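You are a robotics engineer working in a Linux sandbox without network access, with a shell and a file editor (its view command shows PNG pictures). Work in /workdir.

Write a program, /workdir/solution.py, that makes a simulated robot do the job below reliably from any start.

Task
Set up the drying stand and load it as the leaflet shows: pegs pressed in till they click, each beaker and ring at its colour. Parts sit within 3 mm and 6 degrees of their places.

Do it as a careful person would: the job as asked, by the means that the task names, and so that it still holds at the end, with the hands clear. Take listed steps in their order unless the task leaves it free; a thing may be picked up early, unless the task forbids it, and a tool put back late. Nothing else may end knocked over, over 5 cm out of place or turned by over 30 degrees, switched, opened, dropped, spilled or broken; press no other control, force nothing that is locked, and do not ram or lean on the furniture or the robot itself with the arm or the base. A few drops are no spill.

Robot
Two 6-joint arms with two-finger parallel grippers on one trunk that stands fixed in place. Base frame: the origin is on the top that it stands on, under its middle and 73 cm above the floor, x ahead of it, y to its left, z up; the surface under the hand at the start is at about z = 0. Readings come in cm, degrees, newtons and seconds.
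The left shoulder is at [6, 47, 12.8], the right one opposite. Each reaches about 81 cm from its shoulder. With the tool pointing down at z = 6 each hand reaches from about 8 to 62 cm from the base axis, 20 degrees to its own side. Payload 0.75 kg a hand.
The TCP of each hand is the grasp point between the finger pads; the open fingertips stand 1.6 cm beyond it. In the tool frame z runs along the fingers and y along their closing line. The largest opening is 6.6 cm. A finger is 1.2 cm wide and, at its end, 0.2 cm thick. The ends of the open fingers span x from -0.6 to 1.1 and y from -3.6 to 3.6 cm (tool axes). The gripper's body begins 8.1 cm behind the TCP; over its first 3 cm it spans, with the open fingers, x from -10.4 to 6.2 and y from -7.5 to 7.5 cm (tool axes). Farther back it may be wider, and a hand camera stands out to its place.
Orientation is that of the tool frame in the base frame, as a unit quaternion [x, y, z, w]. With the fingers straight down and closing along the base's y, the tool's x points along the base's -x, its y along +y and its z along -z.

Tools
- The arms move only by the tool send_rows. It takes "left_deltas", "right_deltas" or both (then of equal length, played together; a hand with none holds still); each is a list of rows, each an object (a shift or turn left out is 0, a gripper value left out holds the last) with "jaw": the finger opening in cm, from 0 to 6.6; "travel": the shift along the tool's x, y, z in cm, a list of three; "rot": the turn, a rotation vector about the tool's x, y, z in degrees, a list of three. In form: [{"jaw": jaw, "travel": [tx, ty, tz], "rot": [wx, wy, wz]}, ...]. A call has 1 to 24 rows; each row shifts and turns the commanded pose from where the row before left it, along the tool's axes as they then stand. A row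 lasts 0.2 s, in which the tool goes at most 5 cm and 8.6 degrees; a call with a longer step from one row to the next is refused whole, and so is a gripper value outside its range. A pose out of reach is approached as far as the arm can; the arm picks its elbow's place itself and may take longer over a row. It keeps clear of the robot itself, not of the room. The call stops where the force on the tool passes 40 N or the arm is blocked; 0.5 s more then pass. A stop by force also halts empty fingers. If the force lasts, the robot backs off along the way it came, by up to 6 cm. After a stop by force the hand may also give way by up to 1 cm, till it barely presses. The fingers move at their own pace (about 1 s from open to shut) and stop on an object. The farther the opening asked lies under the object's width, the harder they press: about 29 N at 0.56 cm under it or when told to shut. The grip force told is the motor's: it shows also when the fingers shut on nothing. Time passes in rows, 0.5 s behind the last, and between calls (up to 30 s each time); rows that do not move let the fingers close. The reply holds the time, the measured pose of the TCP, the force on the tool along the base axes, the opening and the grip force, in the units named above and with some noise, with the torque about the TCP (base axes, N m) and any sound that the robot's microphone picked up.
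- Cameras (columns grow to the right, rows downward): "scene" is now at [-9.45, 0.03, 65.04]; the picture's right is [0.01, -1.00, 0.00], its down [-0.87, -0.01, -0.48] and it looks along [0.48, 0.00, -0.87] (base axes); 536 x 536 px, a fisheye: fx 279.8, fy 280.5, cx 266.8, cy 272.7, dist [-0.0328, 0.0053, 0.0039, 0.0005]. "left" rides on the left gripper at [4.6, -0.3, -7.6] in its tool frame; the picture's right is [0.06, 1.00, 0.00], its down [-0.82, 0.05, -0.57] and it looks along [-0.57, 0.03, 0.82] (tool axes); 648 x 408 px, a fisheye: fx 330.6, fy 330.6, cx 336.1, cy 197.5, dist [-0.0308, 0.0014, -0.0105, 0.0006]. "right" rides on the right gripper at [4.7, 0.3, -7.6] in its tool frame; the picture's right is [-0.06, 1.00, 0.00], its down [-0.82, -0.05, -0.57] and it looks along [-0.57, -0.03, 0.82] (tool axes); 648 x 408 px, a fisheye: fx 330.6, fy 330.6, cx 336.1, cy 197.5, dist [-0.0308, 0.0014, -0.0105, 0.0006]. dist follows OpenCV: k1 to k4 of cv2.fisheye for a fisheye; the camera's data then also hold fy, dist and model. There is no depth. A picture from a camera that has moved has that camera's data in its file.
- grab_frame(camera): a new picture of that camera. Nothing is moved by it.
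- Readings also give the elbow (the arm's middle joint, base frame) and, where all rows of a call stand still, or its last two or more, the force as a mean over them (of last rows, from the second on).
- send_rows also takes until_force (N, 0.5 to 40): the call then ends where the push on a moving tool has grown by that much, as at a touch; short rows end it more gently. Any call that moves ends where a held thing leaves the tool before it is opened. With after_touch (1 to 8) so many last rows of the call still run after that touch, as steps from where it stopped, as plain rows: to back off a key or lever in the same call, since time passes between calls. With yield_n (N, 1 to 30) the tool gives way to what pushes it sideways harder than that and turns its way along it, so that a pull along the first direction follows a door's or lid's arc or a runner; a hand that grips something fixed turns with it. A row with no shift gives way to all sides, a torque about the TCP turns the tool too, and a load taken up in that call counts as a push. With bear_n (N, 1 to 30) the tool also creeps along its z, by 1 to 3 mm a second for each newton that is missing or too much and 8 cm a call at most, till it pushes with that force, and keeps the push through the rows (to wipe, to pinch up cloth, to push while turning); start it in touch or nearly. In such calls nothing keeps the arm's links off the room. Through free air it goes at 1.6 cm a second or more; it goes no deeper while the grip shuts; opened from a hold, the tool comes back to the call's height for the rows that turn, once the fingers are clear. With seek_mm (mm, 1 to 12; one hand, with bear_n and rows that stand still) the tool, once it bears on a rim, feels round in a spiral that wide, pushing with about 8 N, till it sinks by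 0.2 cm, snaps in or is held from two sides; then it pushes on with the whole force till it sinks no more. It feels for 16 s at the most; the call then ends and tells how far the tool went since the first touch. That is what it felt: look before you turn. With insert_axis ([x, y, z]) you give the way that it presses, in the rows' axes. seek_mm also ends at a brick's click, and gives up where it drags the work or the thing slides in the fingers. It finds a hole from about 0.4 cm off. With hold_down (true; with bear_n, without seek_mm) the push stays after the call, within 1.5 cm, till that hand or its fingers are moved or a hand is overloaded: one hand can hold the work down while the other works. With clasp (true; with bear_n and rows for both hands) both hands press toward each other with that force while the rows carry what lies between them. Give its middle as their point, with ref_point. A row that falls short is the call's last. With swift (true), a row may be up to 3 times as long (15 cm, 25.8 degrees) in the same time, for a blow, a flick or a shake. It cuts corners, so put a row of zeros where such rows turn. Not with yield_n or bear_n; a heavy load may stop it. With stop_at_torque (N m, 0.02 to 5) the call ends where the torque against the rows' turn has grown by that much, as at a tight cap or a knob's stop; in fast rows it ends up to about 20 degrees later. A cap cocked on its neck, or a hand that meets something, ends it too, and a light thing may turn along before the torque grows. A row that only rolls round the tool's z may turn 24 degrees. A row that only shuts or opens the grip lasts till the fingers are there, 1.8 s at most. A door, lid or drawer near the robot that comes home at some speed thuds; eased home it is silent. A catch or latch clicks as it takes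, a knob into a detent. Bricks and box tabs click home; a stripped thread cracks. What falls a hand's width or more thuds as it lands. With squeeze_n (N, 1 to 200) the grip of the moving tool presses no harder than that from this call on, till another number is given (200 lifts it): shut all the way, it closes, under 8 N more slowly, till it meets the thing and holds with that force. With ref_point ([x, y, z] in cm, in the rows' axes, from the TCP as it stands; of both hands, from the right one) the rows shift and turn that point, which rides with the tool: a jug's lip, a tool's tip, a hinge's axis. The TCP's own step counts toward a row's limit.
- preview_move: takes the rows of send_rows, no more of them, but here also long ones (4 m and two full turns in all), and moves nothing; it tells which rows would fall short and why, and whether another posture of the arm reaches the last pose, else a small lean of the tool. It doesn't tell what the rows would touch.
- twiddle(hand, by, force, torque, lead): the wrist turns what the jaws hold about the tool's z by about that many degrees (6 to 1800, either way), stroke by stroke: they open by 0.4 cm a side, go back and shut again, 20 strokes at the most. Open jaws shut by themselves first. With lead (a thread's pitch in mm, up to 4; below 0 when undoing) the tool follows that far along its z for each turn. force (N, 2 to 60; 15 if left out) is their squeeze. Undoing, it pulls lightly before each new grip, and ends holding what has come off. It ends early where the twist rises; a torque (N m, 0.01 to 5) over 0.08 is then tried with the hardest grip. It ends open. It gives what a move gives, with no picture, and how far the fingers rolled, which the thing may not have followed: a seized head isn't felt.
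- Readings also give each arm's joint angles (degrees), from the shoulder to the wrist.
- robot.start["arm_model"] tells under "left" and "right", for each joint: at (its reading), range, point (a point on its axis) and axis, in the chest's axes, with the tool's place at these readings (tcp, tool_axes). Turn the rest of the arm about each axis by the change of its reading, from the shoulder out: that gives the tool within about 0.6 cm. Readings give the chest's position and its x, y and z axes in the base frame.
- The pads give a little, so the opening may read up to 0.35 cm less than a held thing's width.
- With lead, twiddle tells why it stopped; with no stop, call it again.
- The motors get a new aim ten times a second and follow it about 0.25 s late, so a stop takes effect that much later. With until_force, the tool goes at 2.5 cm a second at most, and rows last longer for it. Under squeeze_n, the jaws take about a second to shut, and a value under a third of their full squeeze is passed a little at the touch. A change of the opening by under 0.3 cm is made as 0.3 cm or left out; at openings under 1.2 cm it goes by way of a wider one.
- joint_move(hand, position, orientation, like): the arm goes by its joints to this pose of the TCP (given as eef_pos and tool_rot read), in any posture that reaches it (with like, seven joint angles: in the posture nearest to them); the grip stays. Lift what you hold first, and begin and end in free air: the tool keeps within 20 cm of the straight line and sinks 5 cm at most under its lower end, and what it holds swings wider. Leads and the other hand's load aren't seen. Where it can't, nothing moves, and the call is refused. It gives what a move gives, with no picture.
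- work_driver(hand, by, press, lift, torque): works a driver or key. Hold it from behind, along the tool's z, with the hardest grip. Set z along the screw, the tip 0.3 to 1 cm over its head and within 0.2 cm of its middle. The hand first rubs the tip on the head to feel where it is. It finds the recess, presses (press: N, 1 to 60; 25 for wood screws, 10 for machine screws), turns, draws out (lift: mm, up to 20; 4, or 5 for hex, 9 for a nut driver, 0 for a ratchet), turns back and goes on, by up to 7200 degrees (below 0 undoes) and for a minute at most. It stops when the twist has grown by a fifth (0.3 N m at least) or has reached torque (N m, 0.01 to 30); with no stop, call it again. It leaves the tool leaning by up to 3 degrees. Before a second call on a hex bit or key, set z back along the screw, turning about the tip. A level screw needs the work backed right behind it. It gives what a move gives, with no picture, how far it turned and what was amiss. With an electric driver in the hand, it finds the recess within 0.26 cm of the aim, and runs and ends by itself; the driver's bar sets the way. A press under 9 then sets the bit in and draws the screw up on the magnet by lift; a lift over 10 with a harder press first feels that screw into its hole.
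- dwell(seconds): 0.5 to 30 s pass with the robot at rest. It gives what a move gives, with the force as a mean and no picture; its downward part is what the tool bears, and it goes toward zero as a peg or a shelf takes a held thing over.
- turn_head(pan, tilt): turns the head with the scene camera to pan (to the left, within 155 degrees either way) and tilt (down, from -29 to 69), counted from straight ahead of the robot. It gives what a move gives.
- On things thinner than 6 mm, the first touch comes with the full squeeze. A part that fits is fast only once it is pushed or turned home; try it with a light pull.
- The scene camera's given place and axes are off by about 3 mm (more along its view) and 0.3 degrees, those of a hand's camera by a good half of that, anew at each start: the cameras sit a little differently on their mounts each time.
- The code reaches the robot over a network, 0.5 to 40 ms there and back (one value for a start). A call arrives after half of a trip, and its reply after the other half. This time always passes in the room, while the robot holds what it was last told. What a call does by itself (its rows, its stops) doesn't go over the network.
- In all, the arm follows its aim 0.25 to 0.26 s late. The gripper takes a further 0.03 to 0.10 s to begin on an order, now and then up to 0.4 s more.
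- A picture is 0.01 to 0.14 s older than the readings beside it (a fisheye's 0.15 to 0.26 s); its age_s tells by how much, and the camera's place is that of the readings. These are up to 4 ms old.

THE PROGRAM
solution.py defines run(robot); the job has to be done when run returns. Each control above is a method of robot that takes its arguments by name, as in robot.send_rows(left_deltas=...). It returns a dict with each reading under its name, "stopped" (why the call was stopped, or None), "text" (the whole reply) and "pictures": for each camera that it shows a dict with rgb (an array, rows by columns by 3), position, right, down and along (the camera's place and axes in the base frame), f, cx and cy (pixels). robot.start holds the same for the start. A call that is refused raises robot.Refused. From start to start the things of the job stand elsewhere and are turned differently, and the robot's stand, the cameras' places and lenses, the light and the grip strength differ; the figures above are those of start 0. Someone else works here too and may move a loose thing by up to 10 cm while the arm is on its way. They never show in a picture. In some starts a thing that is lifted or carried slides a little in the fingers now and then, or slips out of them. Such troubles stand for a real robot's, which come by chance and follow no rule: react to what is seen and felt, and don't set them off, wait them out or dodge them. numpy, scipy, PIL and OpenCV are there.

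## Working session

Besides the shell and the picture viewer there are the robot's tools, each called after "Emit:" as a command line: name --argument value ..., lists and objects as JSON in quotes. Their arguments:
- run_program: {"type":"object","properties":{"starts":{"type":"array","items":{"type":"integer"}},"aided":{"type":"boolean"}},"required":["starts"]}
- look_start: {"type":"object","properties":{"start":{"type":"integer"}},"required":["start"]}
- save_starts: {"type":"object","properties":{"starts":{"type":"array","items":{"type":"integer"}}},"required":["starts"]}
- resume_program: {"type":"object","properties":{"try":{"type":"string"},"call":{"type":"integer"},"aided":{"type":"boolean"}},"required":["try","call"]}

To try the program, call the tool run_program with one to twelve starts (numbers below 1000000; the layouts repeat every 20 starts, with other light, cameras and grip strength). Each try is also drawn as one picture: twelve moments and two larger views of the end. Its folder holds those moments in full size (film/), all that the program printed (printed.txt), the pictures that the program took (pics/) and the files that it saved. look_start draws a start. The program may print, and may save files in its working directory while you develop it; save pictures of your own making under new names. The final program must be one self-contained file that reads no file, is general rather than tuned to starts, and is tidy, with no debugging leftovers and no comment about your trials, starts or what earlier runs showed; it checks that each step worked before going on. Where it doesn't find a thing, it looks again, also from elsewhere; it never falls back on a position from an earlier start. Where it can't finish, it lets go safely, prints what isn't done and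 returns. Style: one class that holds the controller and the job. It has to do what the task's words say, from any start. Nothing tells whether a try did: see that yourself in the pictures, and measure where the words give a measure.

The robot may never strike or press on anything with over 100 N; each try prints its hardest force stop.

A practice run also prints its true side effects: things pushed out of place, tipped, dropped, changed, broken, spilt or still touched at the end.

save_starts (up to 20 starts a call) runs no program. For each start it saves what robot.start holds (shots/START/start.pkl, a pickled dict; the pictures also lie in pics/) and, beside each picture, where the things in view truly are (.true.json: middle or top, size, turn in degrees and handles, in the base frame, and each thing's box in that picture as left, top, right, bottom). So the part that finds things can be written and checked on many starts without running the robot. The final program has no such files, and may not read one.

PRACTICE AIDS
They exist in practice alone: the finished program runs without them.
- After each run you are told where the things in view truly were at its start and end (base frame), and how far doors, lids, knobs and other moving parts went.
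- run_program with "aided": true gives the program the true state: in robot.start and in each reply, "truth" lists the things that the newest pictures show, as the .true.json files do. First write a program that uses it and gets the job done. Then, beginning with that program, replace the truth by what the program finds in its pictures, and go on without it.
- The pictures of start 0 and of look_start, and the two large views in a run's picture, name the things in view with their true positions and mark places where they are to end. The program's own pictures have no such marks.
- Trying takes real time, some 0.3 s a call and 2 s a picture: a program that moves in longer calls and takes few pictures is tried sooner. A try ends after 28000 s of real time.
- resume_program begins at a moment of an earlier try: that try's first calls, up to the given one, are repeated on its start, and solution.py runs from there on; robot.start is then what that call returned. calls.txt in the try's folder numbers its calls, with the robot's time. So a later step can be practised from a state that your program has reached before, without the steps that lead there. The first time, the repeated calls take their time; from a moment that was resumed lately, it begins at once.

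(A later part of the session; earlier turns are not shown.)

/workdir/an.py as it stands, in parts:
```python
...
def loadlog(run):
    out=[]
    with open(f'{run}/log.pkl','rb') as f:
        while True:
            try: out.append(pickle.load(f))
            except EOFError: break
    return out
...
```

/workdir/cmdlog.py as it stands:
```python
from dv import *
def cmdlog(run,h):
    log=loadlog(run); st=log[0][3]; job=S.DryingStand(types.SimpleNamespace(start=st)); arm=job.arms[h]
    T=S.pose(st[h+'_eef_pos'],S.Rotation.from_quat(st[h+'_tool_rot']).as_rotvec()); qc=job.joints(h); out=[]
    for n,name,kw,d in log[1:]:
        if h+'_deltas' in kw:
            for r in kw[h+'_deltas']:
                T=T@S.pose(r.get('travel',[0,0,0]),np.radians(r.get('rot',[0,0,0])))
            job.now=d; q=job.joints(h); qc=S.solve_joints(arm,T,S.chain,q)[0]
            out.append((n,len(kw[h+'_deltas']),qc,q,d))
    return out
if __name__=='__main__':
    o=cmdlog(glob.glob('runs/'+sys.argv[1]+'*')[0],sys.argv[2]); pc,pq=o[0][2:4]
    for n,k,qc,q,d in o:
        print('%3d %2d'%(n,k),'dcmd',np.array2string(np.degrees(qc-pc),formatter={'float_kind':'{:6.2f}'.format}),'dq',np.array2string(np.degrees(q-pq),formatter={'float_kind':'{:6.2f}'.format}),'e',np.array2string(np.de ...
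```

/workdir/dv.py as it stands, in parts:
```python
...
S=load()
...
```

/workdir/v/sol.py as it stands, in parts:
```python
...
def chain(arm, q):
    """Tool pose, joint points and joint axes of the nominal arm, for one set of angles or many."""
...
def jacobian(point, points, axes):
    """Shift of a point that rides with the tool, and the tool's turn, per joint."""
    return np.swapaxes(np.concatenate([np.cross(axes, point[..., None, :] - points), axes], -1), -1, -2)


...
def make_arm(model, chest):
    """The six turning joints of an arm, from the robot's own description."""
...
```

View /workdir/v/a.png

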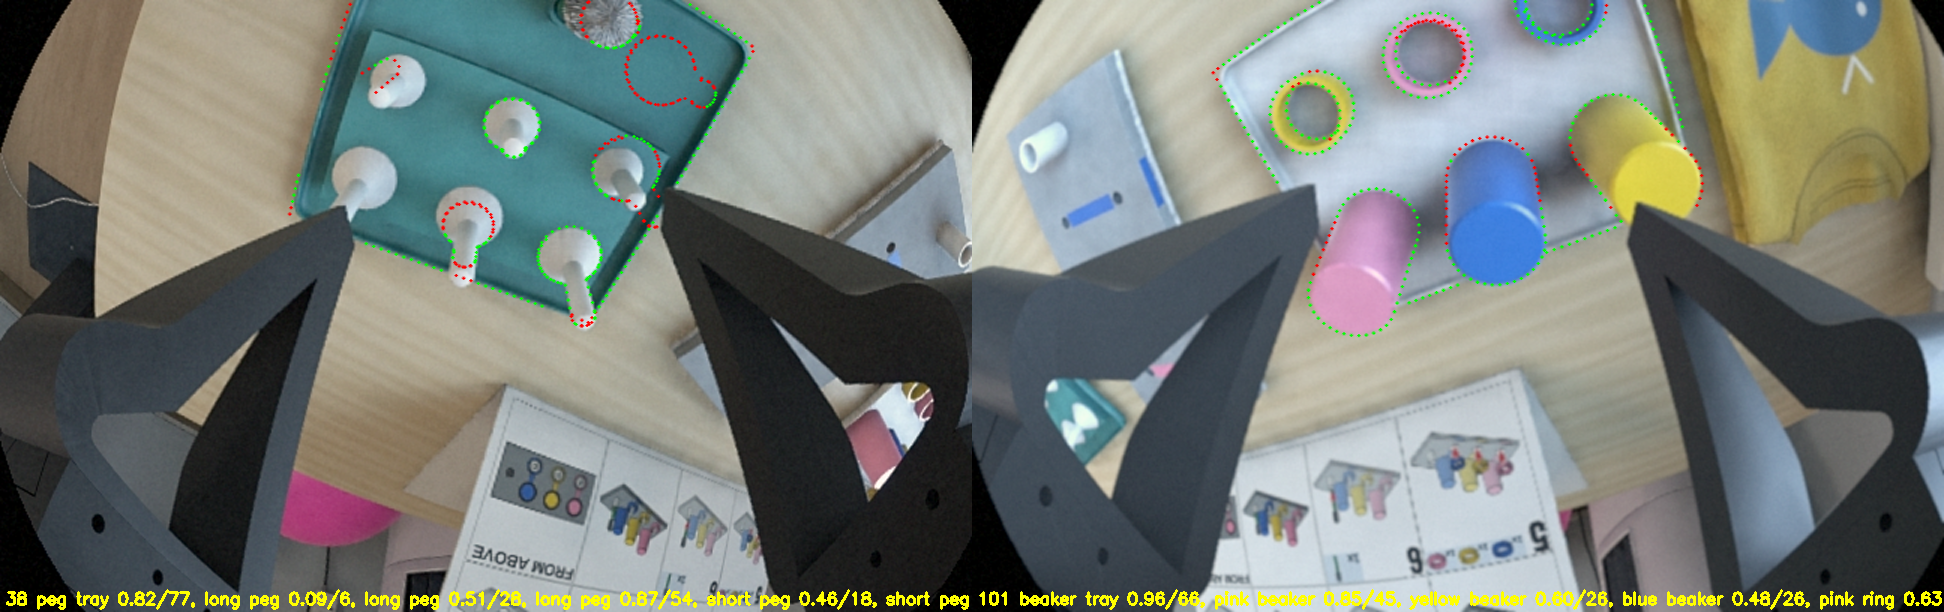

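```bash
cd /workdir && cat > t15.py <<'E'
from cmdlog import *
run=glob.glob('runs/'+sys.argv[1]+'*')[0]; h='right'
o=cmdlog(run,h); st=loadlog(run)[0][3]; arm=S.make_arm(st['arm_model'][h],st['chest position'])
f=lambda a:np.array2string(a,formatter={'float_kind':'{:5.2f}'.format}); E=[];TA=[]
pq=o[0][3]
for n,k,qc,q,d in o:
    T,P,A=S.chain(arm,q); J=S.jacobian(T[:3,3],P,A); J[:3]/=100; tau=-J.T@np.r_[d[h+'_ft_force'],d[h+'_moment']]
    if k<=int(sys.argv[2]): E.append(np.degrees(qc-q)); TA.append(tau)
    if n>=int(sys.argv[3]) and n<int(sys.argv[4]): print('%3d %2d'%(n,k),'e',f(np.degrees(qc-q)),'tau',f(tau),'dq',f(np.degrees(q-pq)))
    pq=q
E=np.array(E);TA=np.array(TA)
for j in range(6):
    a=np.polyfit(E[:,j],TA[:,j],1); print(j,a,np.std(TA[:,j]-np.polyval(a,E[:,j])),np.std(TA[:,j]),np.percentile(TA[:,j],[3,97]))
E
python3 t15.py 005 5 39 99; python3 t15.py 004 1 0 0; sed -n 66,112p runs/004_start0/printed.txt | cut -c1-120
```

```text
 39 11 e [-0.06  0.36 -0.27  0.17  0.07  0.32] tau [ 0.35 -1.38 -3.96 -0.08 -2.73  0.01] dq [24.08 37.33 -37.86 -1.01  1.11 55.90]
 40  3 e [-0.20  0.18  0.66  0.46 -0.34 -0.08] tau [-0.09  1.90  1.39  0.18  0.00  0.04] dq [ 0.00  0.41  3.63  0.10 -5.08  0.80]
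 41  2 e [-0.28 -0.69  0.49  0.45 -0.23 -0.18] tau [-0.43  0.92  3.05  0.01  1.92 -0.00] dq [-0.10  0.01  0.60 -0.00 -0.11  0.10]
 42  2 e [ 0.12 -0.95 -0.05  0.44 -0.24 -0.09] tau [-0.00 -1.87 -1.25 -0.01 -0.13  0.00] dq [ 0.05  0.02 -0.03  0.02  0.02 -0.10]
 43  2 e [ 0.14 -1.22 -0.06  0.28 -0.21 -0.09] tau [-0.16 -1.00  1.08  0.07  1.20  0.03] dq [-0.02  0.00 -0.04  0.15 -0.03 -0.00]
 44  2 e [-0.37 -1.33 -0.10  0.26 -0.14 -0.09] tau [ 0.02 -2.59 -0.23 -0.12  1.02 -0.01] dq [ 0.05 -0.18  0.04  0.02 -0.08  0.00]
 45  2 e [-0.20 -1.30  0.46  0.26 -0.21  0.01] tau [-0.47 -0.90  2.43 -0.06  2.56  0.00] dq [-0.29 -0.18 -0.02  0.00  0.07 -0.10]
 46  2 e [ 0.15 -1.31  0.48  0.25 -0.18  0.01] tau [-0.16 -1.03  1.82  0.01  2.16 -0.01] dq [ 0.22  0.00 -0.03  0.01 -0.03 -0.00]
 47  2 e [-0.31 -1.31  0.53  0.25 -0.19 -0.19] tau [-0.55 -0.01  3.58 -0.01  2.99  0.02] dq [ 0.00  0.00 -0.00  0.00 -0.00  0.20]
 48  2 e [-0.37 -1.31  0.57  0.25 -0.19 -0.19] tau [-0.54 -0.00  3.69 -0.00  3.04  0.04] dq [ 0.00  0.00  0.00  0.00  0.00  0.00]
 49 11 e [-0.02 -0.02  0.24  0.32 -0.59 -0.08] tau [ 0.59 -1.10 -3.05  0.03 -2.28  0.02] dq [ 1.72  1.70 -6.57 -3.23 -12.47 -46.80]
 50  3 e [-0.04  0.31  0.52  0.47 -0.50 -0.15] tau [-0.01  1.84  0.75  0.20 -0.28  0.07] dq [-0.05  0.54  4.52  0.02 -5.50  0.90]
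 51  2 e [-0.06  0.46  0.41  0.47 -0.22 -0.15] tau [-0.61  2.35  1.69 -0.01  0.27  0.04] dq [ 0.02  0.02  0.18  0.00 -0.28  0.00]
 52  2 e [-0.05  0.27  0.41  0.37 -0.26 -0.14] tau [ 0.00  1.57  1.34  0.18  0.28  0.01] dq [-0.02  0.18  0.15  0.10  0.05  0.00]
 53  2 e [-0.03 -1.17 -0.07  0.29 -0.22 -0.14] tau [-0.13 -2.19 -0.74  0.01  0.16  0.05] dq [-0.36  0.07 -0.04  0.08 -0.06 -0.00]
 54  2 e [ 0.17 -1.36  0.42  0.25 -0.27 -0.04] tau [-0.45 -0.42  3.21  0.05  2.81  0.01] dq [ 0.49 -0.06  0.05  0.03  0.06 -0.10]
 55  2 e [-0.17 -1.18 -0.13  0.28  0.13 -0.04] tau [-0.79 -0.23  3.36 -0.10  2.70 -0.00] dq [-0.28 -0.34  0.02 -0.02 -0.41  0.00]
 56  2 e [-0.02 -1.16 -0.00  0.57  0.16 -0.34] tau [-0.31  0.02  3.92  0.02  3.11 -0.07] dq [ 0.32 -0.02  0.66 -0.29 -0.03  0.30]
 57  2 e [-0.19 -1.14 -0.54  0.37  0.24 -0.14] tau [-1.04 -1.69  0.70 -0.36  1.10  0.00] dq [-0.37 -0.02 -0.29  0.21 -0.08 -0.20]
 58  2 e [ 0.13 -1.16 -0.35  0.26  0.22 -0.04] tau [ 0.12 -3.26 -1.29  0.01  0.42  0.04] dq [ 0.23  0.01 -0.19  0.10  0.02 -0.10]
 59  8 e [-0.09  0.98 -1.55  0.47  0.85 -0.41] tau [ 0.28 -2.27 -4.61  0.00 -3.85 -0.03] dq [ 3.14 11.89 -29.09  3.39 35.32 -16.40]
 60  4 e [-0.27  0.39  0.23  0.46 -0.18 -0.24] tau [-0.06  1.43  0.62 -0.07 -0.28 -0.02] dq [-0.04  0.21  5.67 -0.01 -5.55 -0.30]
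 61  2 e [-0.20 -0.67 -0.33  0.56  0.29  0.05] tau [-0.59  1.58  4.45  0.06  3.74 -0.04] dq [-0.28 -0.01  0.93 -0.09 -0.46 -0.30]
 62  2 e [ 0.08 -1.03 -0.57  0.54  0.46 -0.05] tau [-0.35  1.18  4.87  0.09  4.42  0.02] dq [ 0.24 -0.06  0.25  0.01 -0.17  0.10]
 63  2 e [-0.29 -1.49 -0.02  0.53 -0.09  0.05] tau [ 0.18 -2.79 -1.33  0.01  0.35  0.01] dq [-0.17 -0.00 -0.55  0.01  0.55 -0.10]
 64  2 e [ 0.18 -1.62  0.27  0.34 -0.52  0.05] tau [ 0.05 -2.96 -1.35  0.00  0.42 -0.02] dq [-0.03  0.02 -0.92  0.19  0.43  0.00]
 65  2 e [ 0.20 -0.06  0.14  0.43  0.06  0.15] tau [ 0.51  0.45  0.42  0.19  0.19  0.02] dq [-0.01  0.01  0.89 -0.10 -0.57 -0.10]
 66  2 e [ 0.22 -1.47  0.41  0.44 -0.31  0.15] tau [-0.12  0.47  3.84  0.13  3.82  0.01] dq [ 0.01 -0.24 -0.17  0.00  0.36  0.00]
 67  2 e [ 0.22 -0.12  0.56  0.46 -0.39 -0.04] tau [ 0.29  0.33 -0.59  0.18 -0.92  0.01] dq [ 0.04  0.29 -0.82 -0.02  0.08  0.20]
 68  2 e [ 0.11 -0.11  0.70  0.45 -0.18  0.05] tau [ 0.30 -0.42 -1.76  0.02 -1.53 -0.02] dq [ 0.11 -0.00  0.89  0.00 -0.21 -0.10]
 69  7 e [ 0.18 -1.52  0.50  0.38 -0.21 -0.10] tau [-0.43  0.64  4.48  0.09  3.21  0.00] dq [-10.50 -18.08 25.50  0.80 -12.12 -2.50]
 70  4 e [ 0.23  0.26  0.58  0.17 -0.10  0.05] tau [-0.05  1.80  1.25 -0.02 -0.01 -0.00] dq [ 0.44  0.40  4.19 -0.18 -5.31  0.30]
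 71  2 e [-0.15  0.19  0.59  0.19  0.03  0.15] tau [-0.33  1.82  1.39 -0.00  0.17  0.03] dq [-0.07  0.34  0.25 -0.02 -0.13 -0.10]
 72  2 e [ 0.23 -1.34  0.53  0.17  0.08  0.05] tau [ 0.07 -0.32  3.09  0.19  2.68  0.04] dq [ 0.05  0.01  0.16  0.02 -0.04  0.10]
 73  2 e [ 0.14 -1.51  0.58  0.18  0.03 -0.05] tau [-0.24 -0.53  2.99  0.00  2.87  0.00] dq [ 0.09  0.02 -0.05 -0.00  0.05  0.10]
 74  2 e [-0.28 -1.33  0.43  0.18  0.17 -0.05] tau [-0.52 -0.05  4.14 -0.15  3.15  0.01] dq [-0.01 -0.33  0.15 -0.00 -0.14  0.00]
 75  2 e [-0.23  0.15  0.28  0.16  0.20 -0.15] tau [ 0.20  1.64  2.12  0.09  0.76 -0.01] dq [-0.14  0.02  0.17  0.02 -0.04  0.10]
 76  2 e [ 0.19  0.14 -0.07  0.16  0.20  0.05] tau [ 0.06 -0.45 -1.76  0.08 -1.15  0.01] dq [ 0.01  0.01  0.01  0.00  0.00 -0.20]
 77  2 e [ 0.17  0.13 -0.22  0.19  0.21  0.05] tau [ 0.56 -0.98 -3.02  0.18 -1.75 -0.03] dq [ 0.02  0.01 -0.01 -0.03 -0.01  0.00]
 78  2 e [ 0.17  0.14  0.22  0.19 -0.20  0.05] tau [ 0.29 -0.45 -3.15  0.11 -2.15  0.03] dq [ 0.00 -0.01 -0.59  0.00  0.41  0.00]
 79  9 e [ 0.03  0.30 -0.31 -0.18  0.21  0.21] tau [ 0.76 -1.00 -3.93 -0.19 -2.89  0.00] dq [ 5.68  5.53 -13.62 -6.37  4.51 43.30]
 80  3 e [-0.13  0.53  0.12 -0.13 -0.12 -0.10] tau [-0.23  2.14  1.40 -0.02  0.01 -0.04] dq [-0.03  0.59  4.17 -0.50 -5.29  0.90]
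 81  2 e [-0.15  0.43  0.12 -0.13  0.18 -0.10] tau [ 0.25  1.87  1.08  0.13 -0.14 -0.05] dq [-0.20  0.30 -0.01 -0.00 -0.30 -0.00]
 82  2 e [ 0.13 -1.20  0.38 -0.03  0.07  0.01] tau [-0.97  0.28  4.29  0.07  3.72  0.02] dq [ 0.17 -0.02  0.10 -0.11  0.11 -0.10]
 83  2 e [-0.34 -1.11 -0.20  0.38  0.32 -0.30] tau [-1.32 -0.29  3.10 -0.17  2.88  0.05] dq [-0.01 -0.27  0.66 -0.41 -0.25  0.30]
 84  2 e [-0.00 -1.12 -0.77  0.26  0.27 -0.19] tau [ 0.40 -3.14 -1.40 -0.14  0.36 -0.04] dq [ 0.17  0.01 -0.24  0.12  0.06 -0.10]
 85  2 e [-0.42 -1.08 -0.54  0.30  0.22 -0.30] tau [ 0.11 -2.75 -1.10 -0.23  0.46 -0.02] dq [-0.09 -0.04 -0.37 -0.03  0.05  0.10]
 86  2 e [-0.32 -1.07  0.02  0.29  0.08 -0.20] tau [-0.29 -1.70 -0.03 -0.22  0.93  0.01] dq [-0.10 -0.01  0.13  0.00  0.14 -0.10]
 87  2 e [ 0.03  0.03  0.20  0.18 -0.28 -0.19] tau [ 0.89 -1.36 -3.99 -0.02 -2.66  0.03] dq [ 0.05  0.38 -0.75  0.11  0.36 -0.00]
 88  2 e [-0.04  0.02  0.49  0.25 -0.00 -0.20] tau [ 0.10  1.84  2.05  0.16  0.71 -0.05] dq [ 0.07  0.01  0.53 -0.07 -0.28  0.00]
 89  9 e [-0.08 -0.81 -0.03  0.73  0.16 -0.40] tau [-0.64 -0.22  3.38  0.05  2.19  0.03] dq [11.39 -25.20 33.18  1.66 -15.42 -20.10]
 90  5 e [-0.20  0.40  0.18  0.55  0.26 -0.02] tau [-0.02  2.07  1.93  0.15  0.27  0.01] dq [-0.02  1.98  3.39  0.34 -5.48  0.50]
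 91  2 e [-0.41  0.43  0.17  0.56  0.26 -0.22] tau [-0.26  1.21  1.28 -0.03  0.39 -0.01] dq [-0.13  0.13  0.36 -0.01 -0.00  0.20]
 92  2 e [-0.34  0.33 -0.46  0.67  0.16 -0.42] tau [ 0.40 -0.20 -2.91 -0.20 -1.81 -0.08] dq [-0.21  0.11 -0.10 -0.10  0.10  0.20]
 93  2 e [ 0.11  0.32 -0.39  0.67  0.14 -0.32] tau [ 1.04 -0.92 -3.45  0.11 -1.75 -0.01] dq [ 0.07  0.01 -0.27 -0.01  0.02 -0.10]
 94  2 e [ 0.04  0.27 -0.16  0.66  0.27 -0.42] tau [-0.15  0.14 -0.70 -0.01 -0.29  0.05] dq [ 0.13  0.05  0.33  0.01 -0.13  0.10]
 95  2 e [-0.26 -0.91 -0.49  0.56  0.16 -0.22] tau [-0.52 -2.86 -1.68 -0.37  0.22 -0.04] dq [-0.20 -0.19 -0.33  0.11  0.11 -0.20]
 96  2 e [ 0.14  0.49  0.10  0.66  0.17 -0.42] tau [ 0.15  1.66  1.10  0.26 -0.05  0.06] dq [ 0.08  0.08 -0.01 -0.11 -0.00  0.20]
 97  2 e [ 0.14  0.48  0.14  0.65  0.20 -0.52] tau [ 0.07  1.72  1.56  0.21  0.15  0.03] dq [ 0.04  0.01  0.05  0.01 -0.04  0.10]
 98  2 e [ 0.13  0.31  0.16  0.55  0.03 -0.12] tau [ 0.11  0.73 -0.33  0.12 -0.27  0.03] dq [ 0.00  0.17  0.04  0.10  0.18 -0.40]
0 [ 0.78 -0.06] 0.40561124644700947 0.4356024912102438 [-1.    0.69]
1 [1.39 0.62] 1.2008900702619683 1.587687179902305 [-3.03  2.1 ]
2 [2.12 0.59] 2.1054760504112013 2.246558035161155 [-3.27  4.35]
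3 [0.03 0.01] 0.1365338522308029 0.13668446135450624 [-0.28  0.2 ]
4 [1.02 0.81] 1.6602367829257196 1.6771356305271823 [-1.95  3.77]
5 [0.01 0.01] 0.03265965306603974 0.03271782082254752 [-0.06  0.05]
0 [0.82 0.12] 0.28354668261708804 0.2930440394960786 [-0.54  0.53]
1 [ 0.52 -0.15] 0.8256019923486223 0.8504342988568507 [-1.22  1.45]
2 [ 4.7  -0.34] 1.65685952842889 1.864075335351564 [-3.56  2.38]
3 [0.05 0.01] 0.11440315490296789 0.1146169883737388 [-0.2   0.23]
4 [ 2.7  -0.55] 1.1289799320489224 1.22036160309789 [-2.36  2.14]
5 [0.02 0.01] 0.025686267266923975 0.02586980581354762 [-0.05  0.05]
-0.45 -0.45 [-0.45 -0.16 -0.03 -0.54  0.34  0.37] [-1.5, -4.1, 0.0] [-0.03, 0.04, 0.02]
-0.30 -0.27 [-0.27 -0.17 -0.01 -0.56  0.31  0.4 ] [-4.0, -7.8, -1.0] [0.03, 0.0, 0.02]
-0.15 -0.18 [-0.18 -0.19  0.05 -0.55  0.28  0.23] [-3.4, -7.9, -0.6] [-0.03, -0.06, 0.0]
 0.00  0.04 [ 0.05 -0.2   0.03 -0.58  0.31  0.31] [-2.1, -3.7, 0.6] [-0.11, 0.03, -0.04]
joint 4
 0.20  0.31 [ 0.05 -0.2   0.03 -0.58  0.31  0.31] [-2.2, -4.7, 0.4] [-0.07, -0.02, 0.0]
 0.40  0.31 [ 0.05 -0.2   0.03 -0.58  0.31  0.31] [1.1, 3.2, 3.0] [-0.21, 0.08, -0.01]
 0.60  0.72 [ 0.03 -0.29  0.17 -0.42  0.72  0.3 ] [-4.2, -7.8, -2.1] [0.2, -0.18, 0.0]
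 0.80  0.72 [ 0.03 -0.29  0.17 -0.42  0.72  0.3 ] [-0.2, -0.3, 0.8] [-0.06, -0.06, 0.01]
 1.00  0.72 [ 0.03 -0.29  0.17 -0.42  0.72  0.3 ] [0.2, -0.6, 0.9] [-0.05, -0.08, 0.04]
 0.80  0.72 [ 0.03 -0.29  0.18 -0.42  0.7   0.3 ] [0.1, -0.2, 1.2] [-0.06, -0.06, 0.0]
 0.60  0.70 [ 0.03 -0.29  0.18 -0.42  0.7   0.3 ] [-3.9, -7.5, -1.4] [0.07, -0.14, 0.04]
 0.40  0.29 [ 0.04 -0.28  0.19 -0.26  0.3   0.39] [-0.9, -1.2, 1.3] [-0.2, 0.07, -0.01]
 0.20  0.30 [ 0.04 -0.28  0.19 -0.26  0.3   0.39] [-0.3, -1.2, 1.5] [-0.27, 0.05, 0.01]
 0.00  0.30 [ 0.04 -0.28  0.19 -0.26  0.3   0.39] [-3.0, -6.7, -0.6] [-0.07, -0.05, 0.01]
-0.20 -0.40 [ 0.06 -0.29  0.19 -0.45 -0.4   0.29] [2.6, 3.1, 3.3] [-0.12, 0.17, 0.02]
-0.40 -0.40 [ 0.06 -0.29  0.19 -0.45 -0.4   0.29] [-0.1, -1.5, 1.2] [0.01, 0.09, 0.01]
-0.60 -0.40 [ 0.06 -0.29  0.19 -0.45 -0.4   0.29] [-4.5, -9.0, -1.5] [0.13, 0.01, -0.01]
-0.80 -0.85 [ 0.02 -0.26  0.15 -0.18 -0.82  0.29] [-0.3, 0.9, 2.5] [-0.24, 0.07, 0.0]
-1.00 -0.82 [ 0.02 -0.26  0.15 -0.18 -0.82  0.29] [0.4, 0.8, 2.0] [-0.26, 0.07, 0.03]
-0.80 -0.82 [ 0.02 -0.26  0.15 -0.18 -0.82  0.29] [1.2, 0.2, 2.3] [-0.27, 0.03, 0.0]
-0.60 -1.00 [-0.   -0.29  0.35 -0.18 -1.    0.27] [2.5, 5.6, 3.2] [-0.22, 0.05, -0.01]
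-0.40 -0.29 [ 0.02 -0.18  0.16 -0.31 -0.28  0.22] [-2.7, -6.4, -1.1] [0.15, 0.03, -0.03]
-0.20 -0.28 [ 0.02 -0.18  0.16 -0.31 -0.28  0.22] [0.1, -0.6, 1.1] [-0.03, 0.1, 0.02]
 0.00 -0.28 [ 0.02 -0.18  0.16 -0.31 -0.28  0.22] [1.8, 3.6, 2.0] [-0.08, 0.14, -0.02]
joint 3
 0.20  0.08 [ 0.01 -0.28  0.37  0.08 -0.22  0.28] [-1.9, -2.9, 0.1] [0.09, -0.12, -0.03]
 0.40  0.08 [ 0.01 -0.28  0.37  0.08 -0.22  0.28] [0.5, 1.4, 1.6] [0.01, -0.07, 0.03]
 0.60  0.08 [ 0.01 -0.28  0.37  0.08 -0.22  0.28] [-2.1, -5.5, -1.3] [0.14, -0.15, 0.03]
 0.80  0.14 [ 0.12 -0.26  0.3   0.43  0.13  0.3 ] [-5.3, -9.9, -2.7] [0.18, -0.21, 0.0]
 1.00  0.47 [ 0.08 -0.28  0.2   0.47  0.11  0.25] [-5.3, -12.2, -2.3] [0.2, -0.17, 0.0]
 0.80  0.47 [ 0.08 -0.28  0.2   0.47  0.11  0.25] [-5.0, -10.1, -2.4] [0.07, -0.15, 0.01]
 0.60  0.47 [ 0.08 -0.28  0.2   0.47  0.11  0.25] [-2.7, -6.1, 0.1] [0.06, -0.05, 0.0]
 0.40  0.15 [ 0.1  -0.1  -0.14  0.15  0.2   0.19] [1.6, 3.0, 1.9] [-0.19, 0.16, 0.03]
 0.20  0.15 [ 0.1  -0.11 -0.07  0.15  0.13  0.19] [0.6, 1.6, 1.6] [-0.09, 0.13, 0.0]
 0.00 -0.36 [ 0.13 -0.19  0.07 -0.46  0.04  0.37] [-0.7, -0.7, 1.5] [-0.12, 0.03, -0.04]
-0.20 -0.46 [ 0.13 -0.19  0.07 -0.46  0.04  0.37] [-0.2, -1.5, 1.4] [-0.15, 0.06, -0.02]
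-0.40 -0.46 [ 0.13 -0.19  0.07 -0.46  0.04  0.37] [2.3, 2.5, 2.4] [-0.27, 0.05, -0.01]
-0.60 -0.76 [ 0.09 -0.2   0.24 -0.76 -0.34  0.39] [2.1, 4.7, 2.3] [-0.14, 0.19, -0.05]
-0.80 -0.89 [ 0.09 -0.18  0.43 -1.02 -0.1   0.36] [-2.3, -5.4, -1.2] [0.13, -0.09, -0.03]
-1.00 -1.07 [ 0.11 -0.21  0.46 -1.33 -0.17  0.2 ] [-1.8, -4.1, -0.9] [0.06, 0.05, -0.04]
-0.80 -1.29 [ 0.1  -0.14  0.23 -1.29  0.24  0.17] [-4.9, -10.1, -2.0] [0.17, -0.15, 0.01]
-0.60 -1.10 [ 0.11 -0.18  0.27 -1.17  0.01  0.26] [-0.2, 0.7, 0.3] [-0.26, 0.03, 0.01]
-0.40 -0.85 [ 0.12 -0.14  0.11 -0.78  0.3   0.33] [-5.8, -11.3, -2.5] [0.18, -0.17, 0.0]
-0.20 -0.78 [ 0.11 -0.16  0.14 -0.78  0.29  0.32] [-5.6, -10.1, -2.2] [0.19, -0.14, 0.03]
 0.00 -0.61 [ 0.07 -0.24  0.3  -0.61 -0.17  0.25] [1.2, 1.5, 2.0] [-0.27, 0.03, 0.02]
joint 5
```

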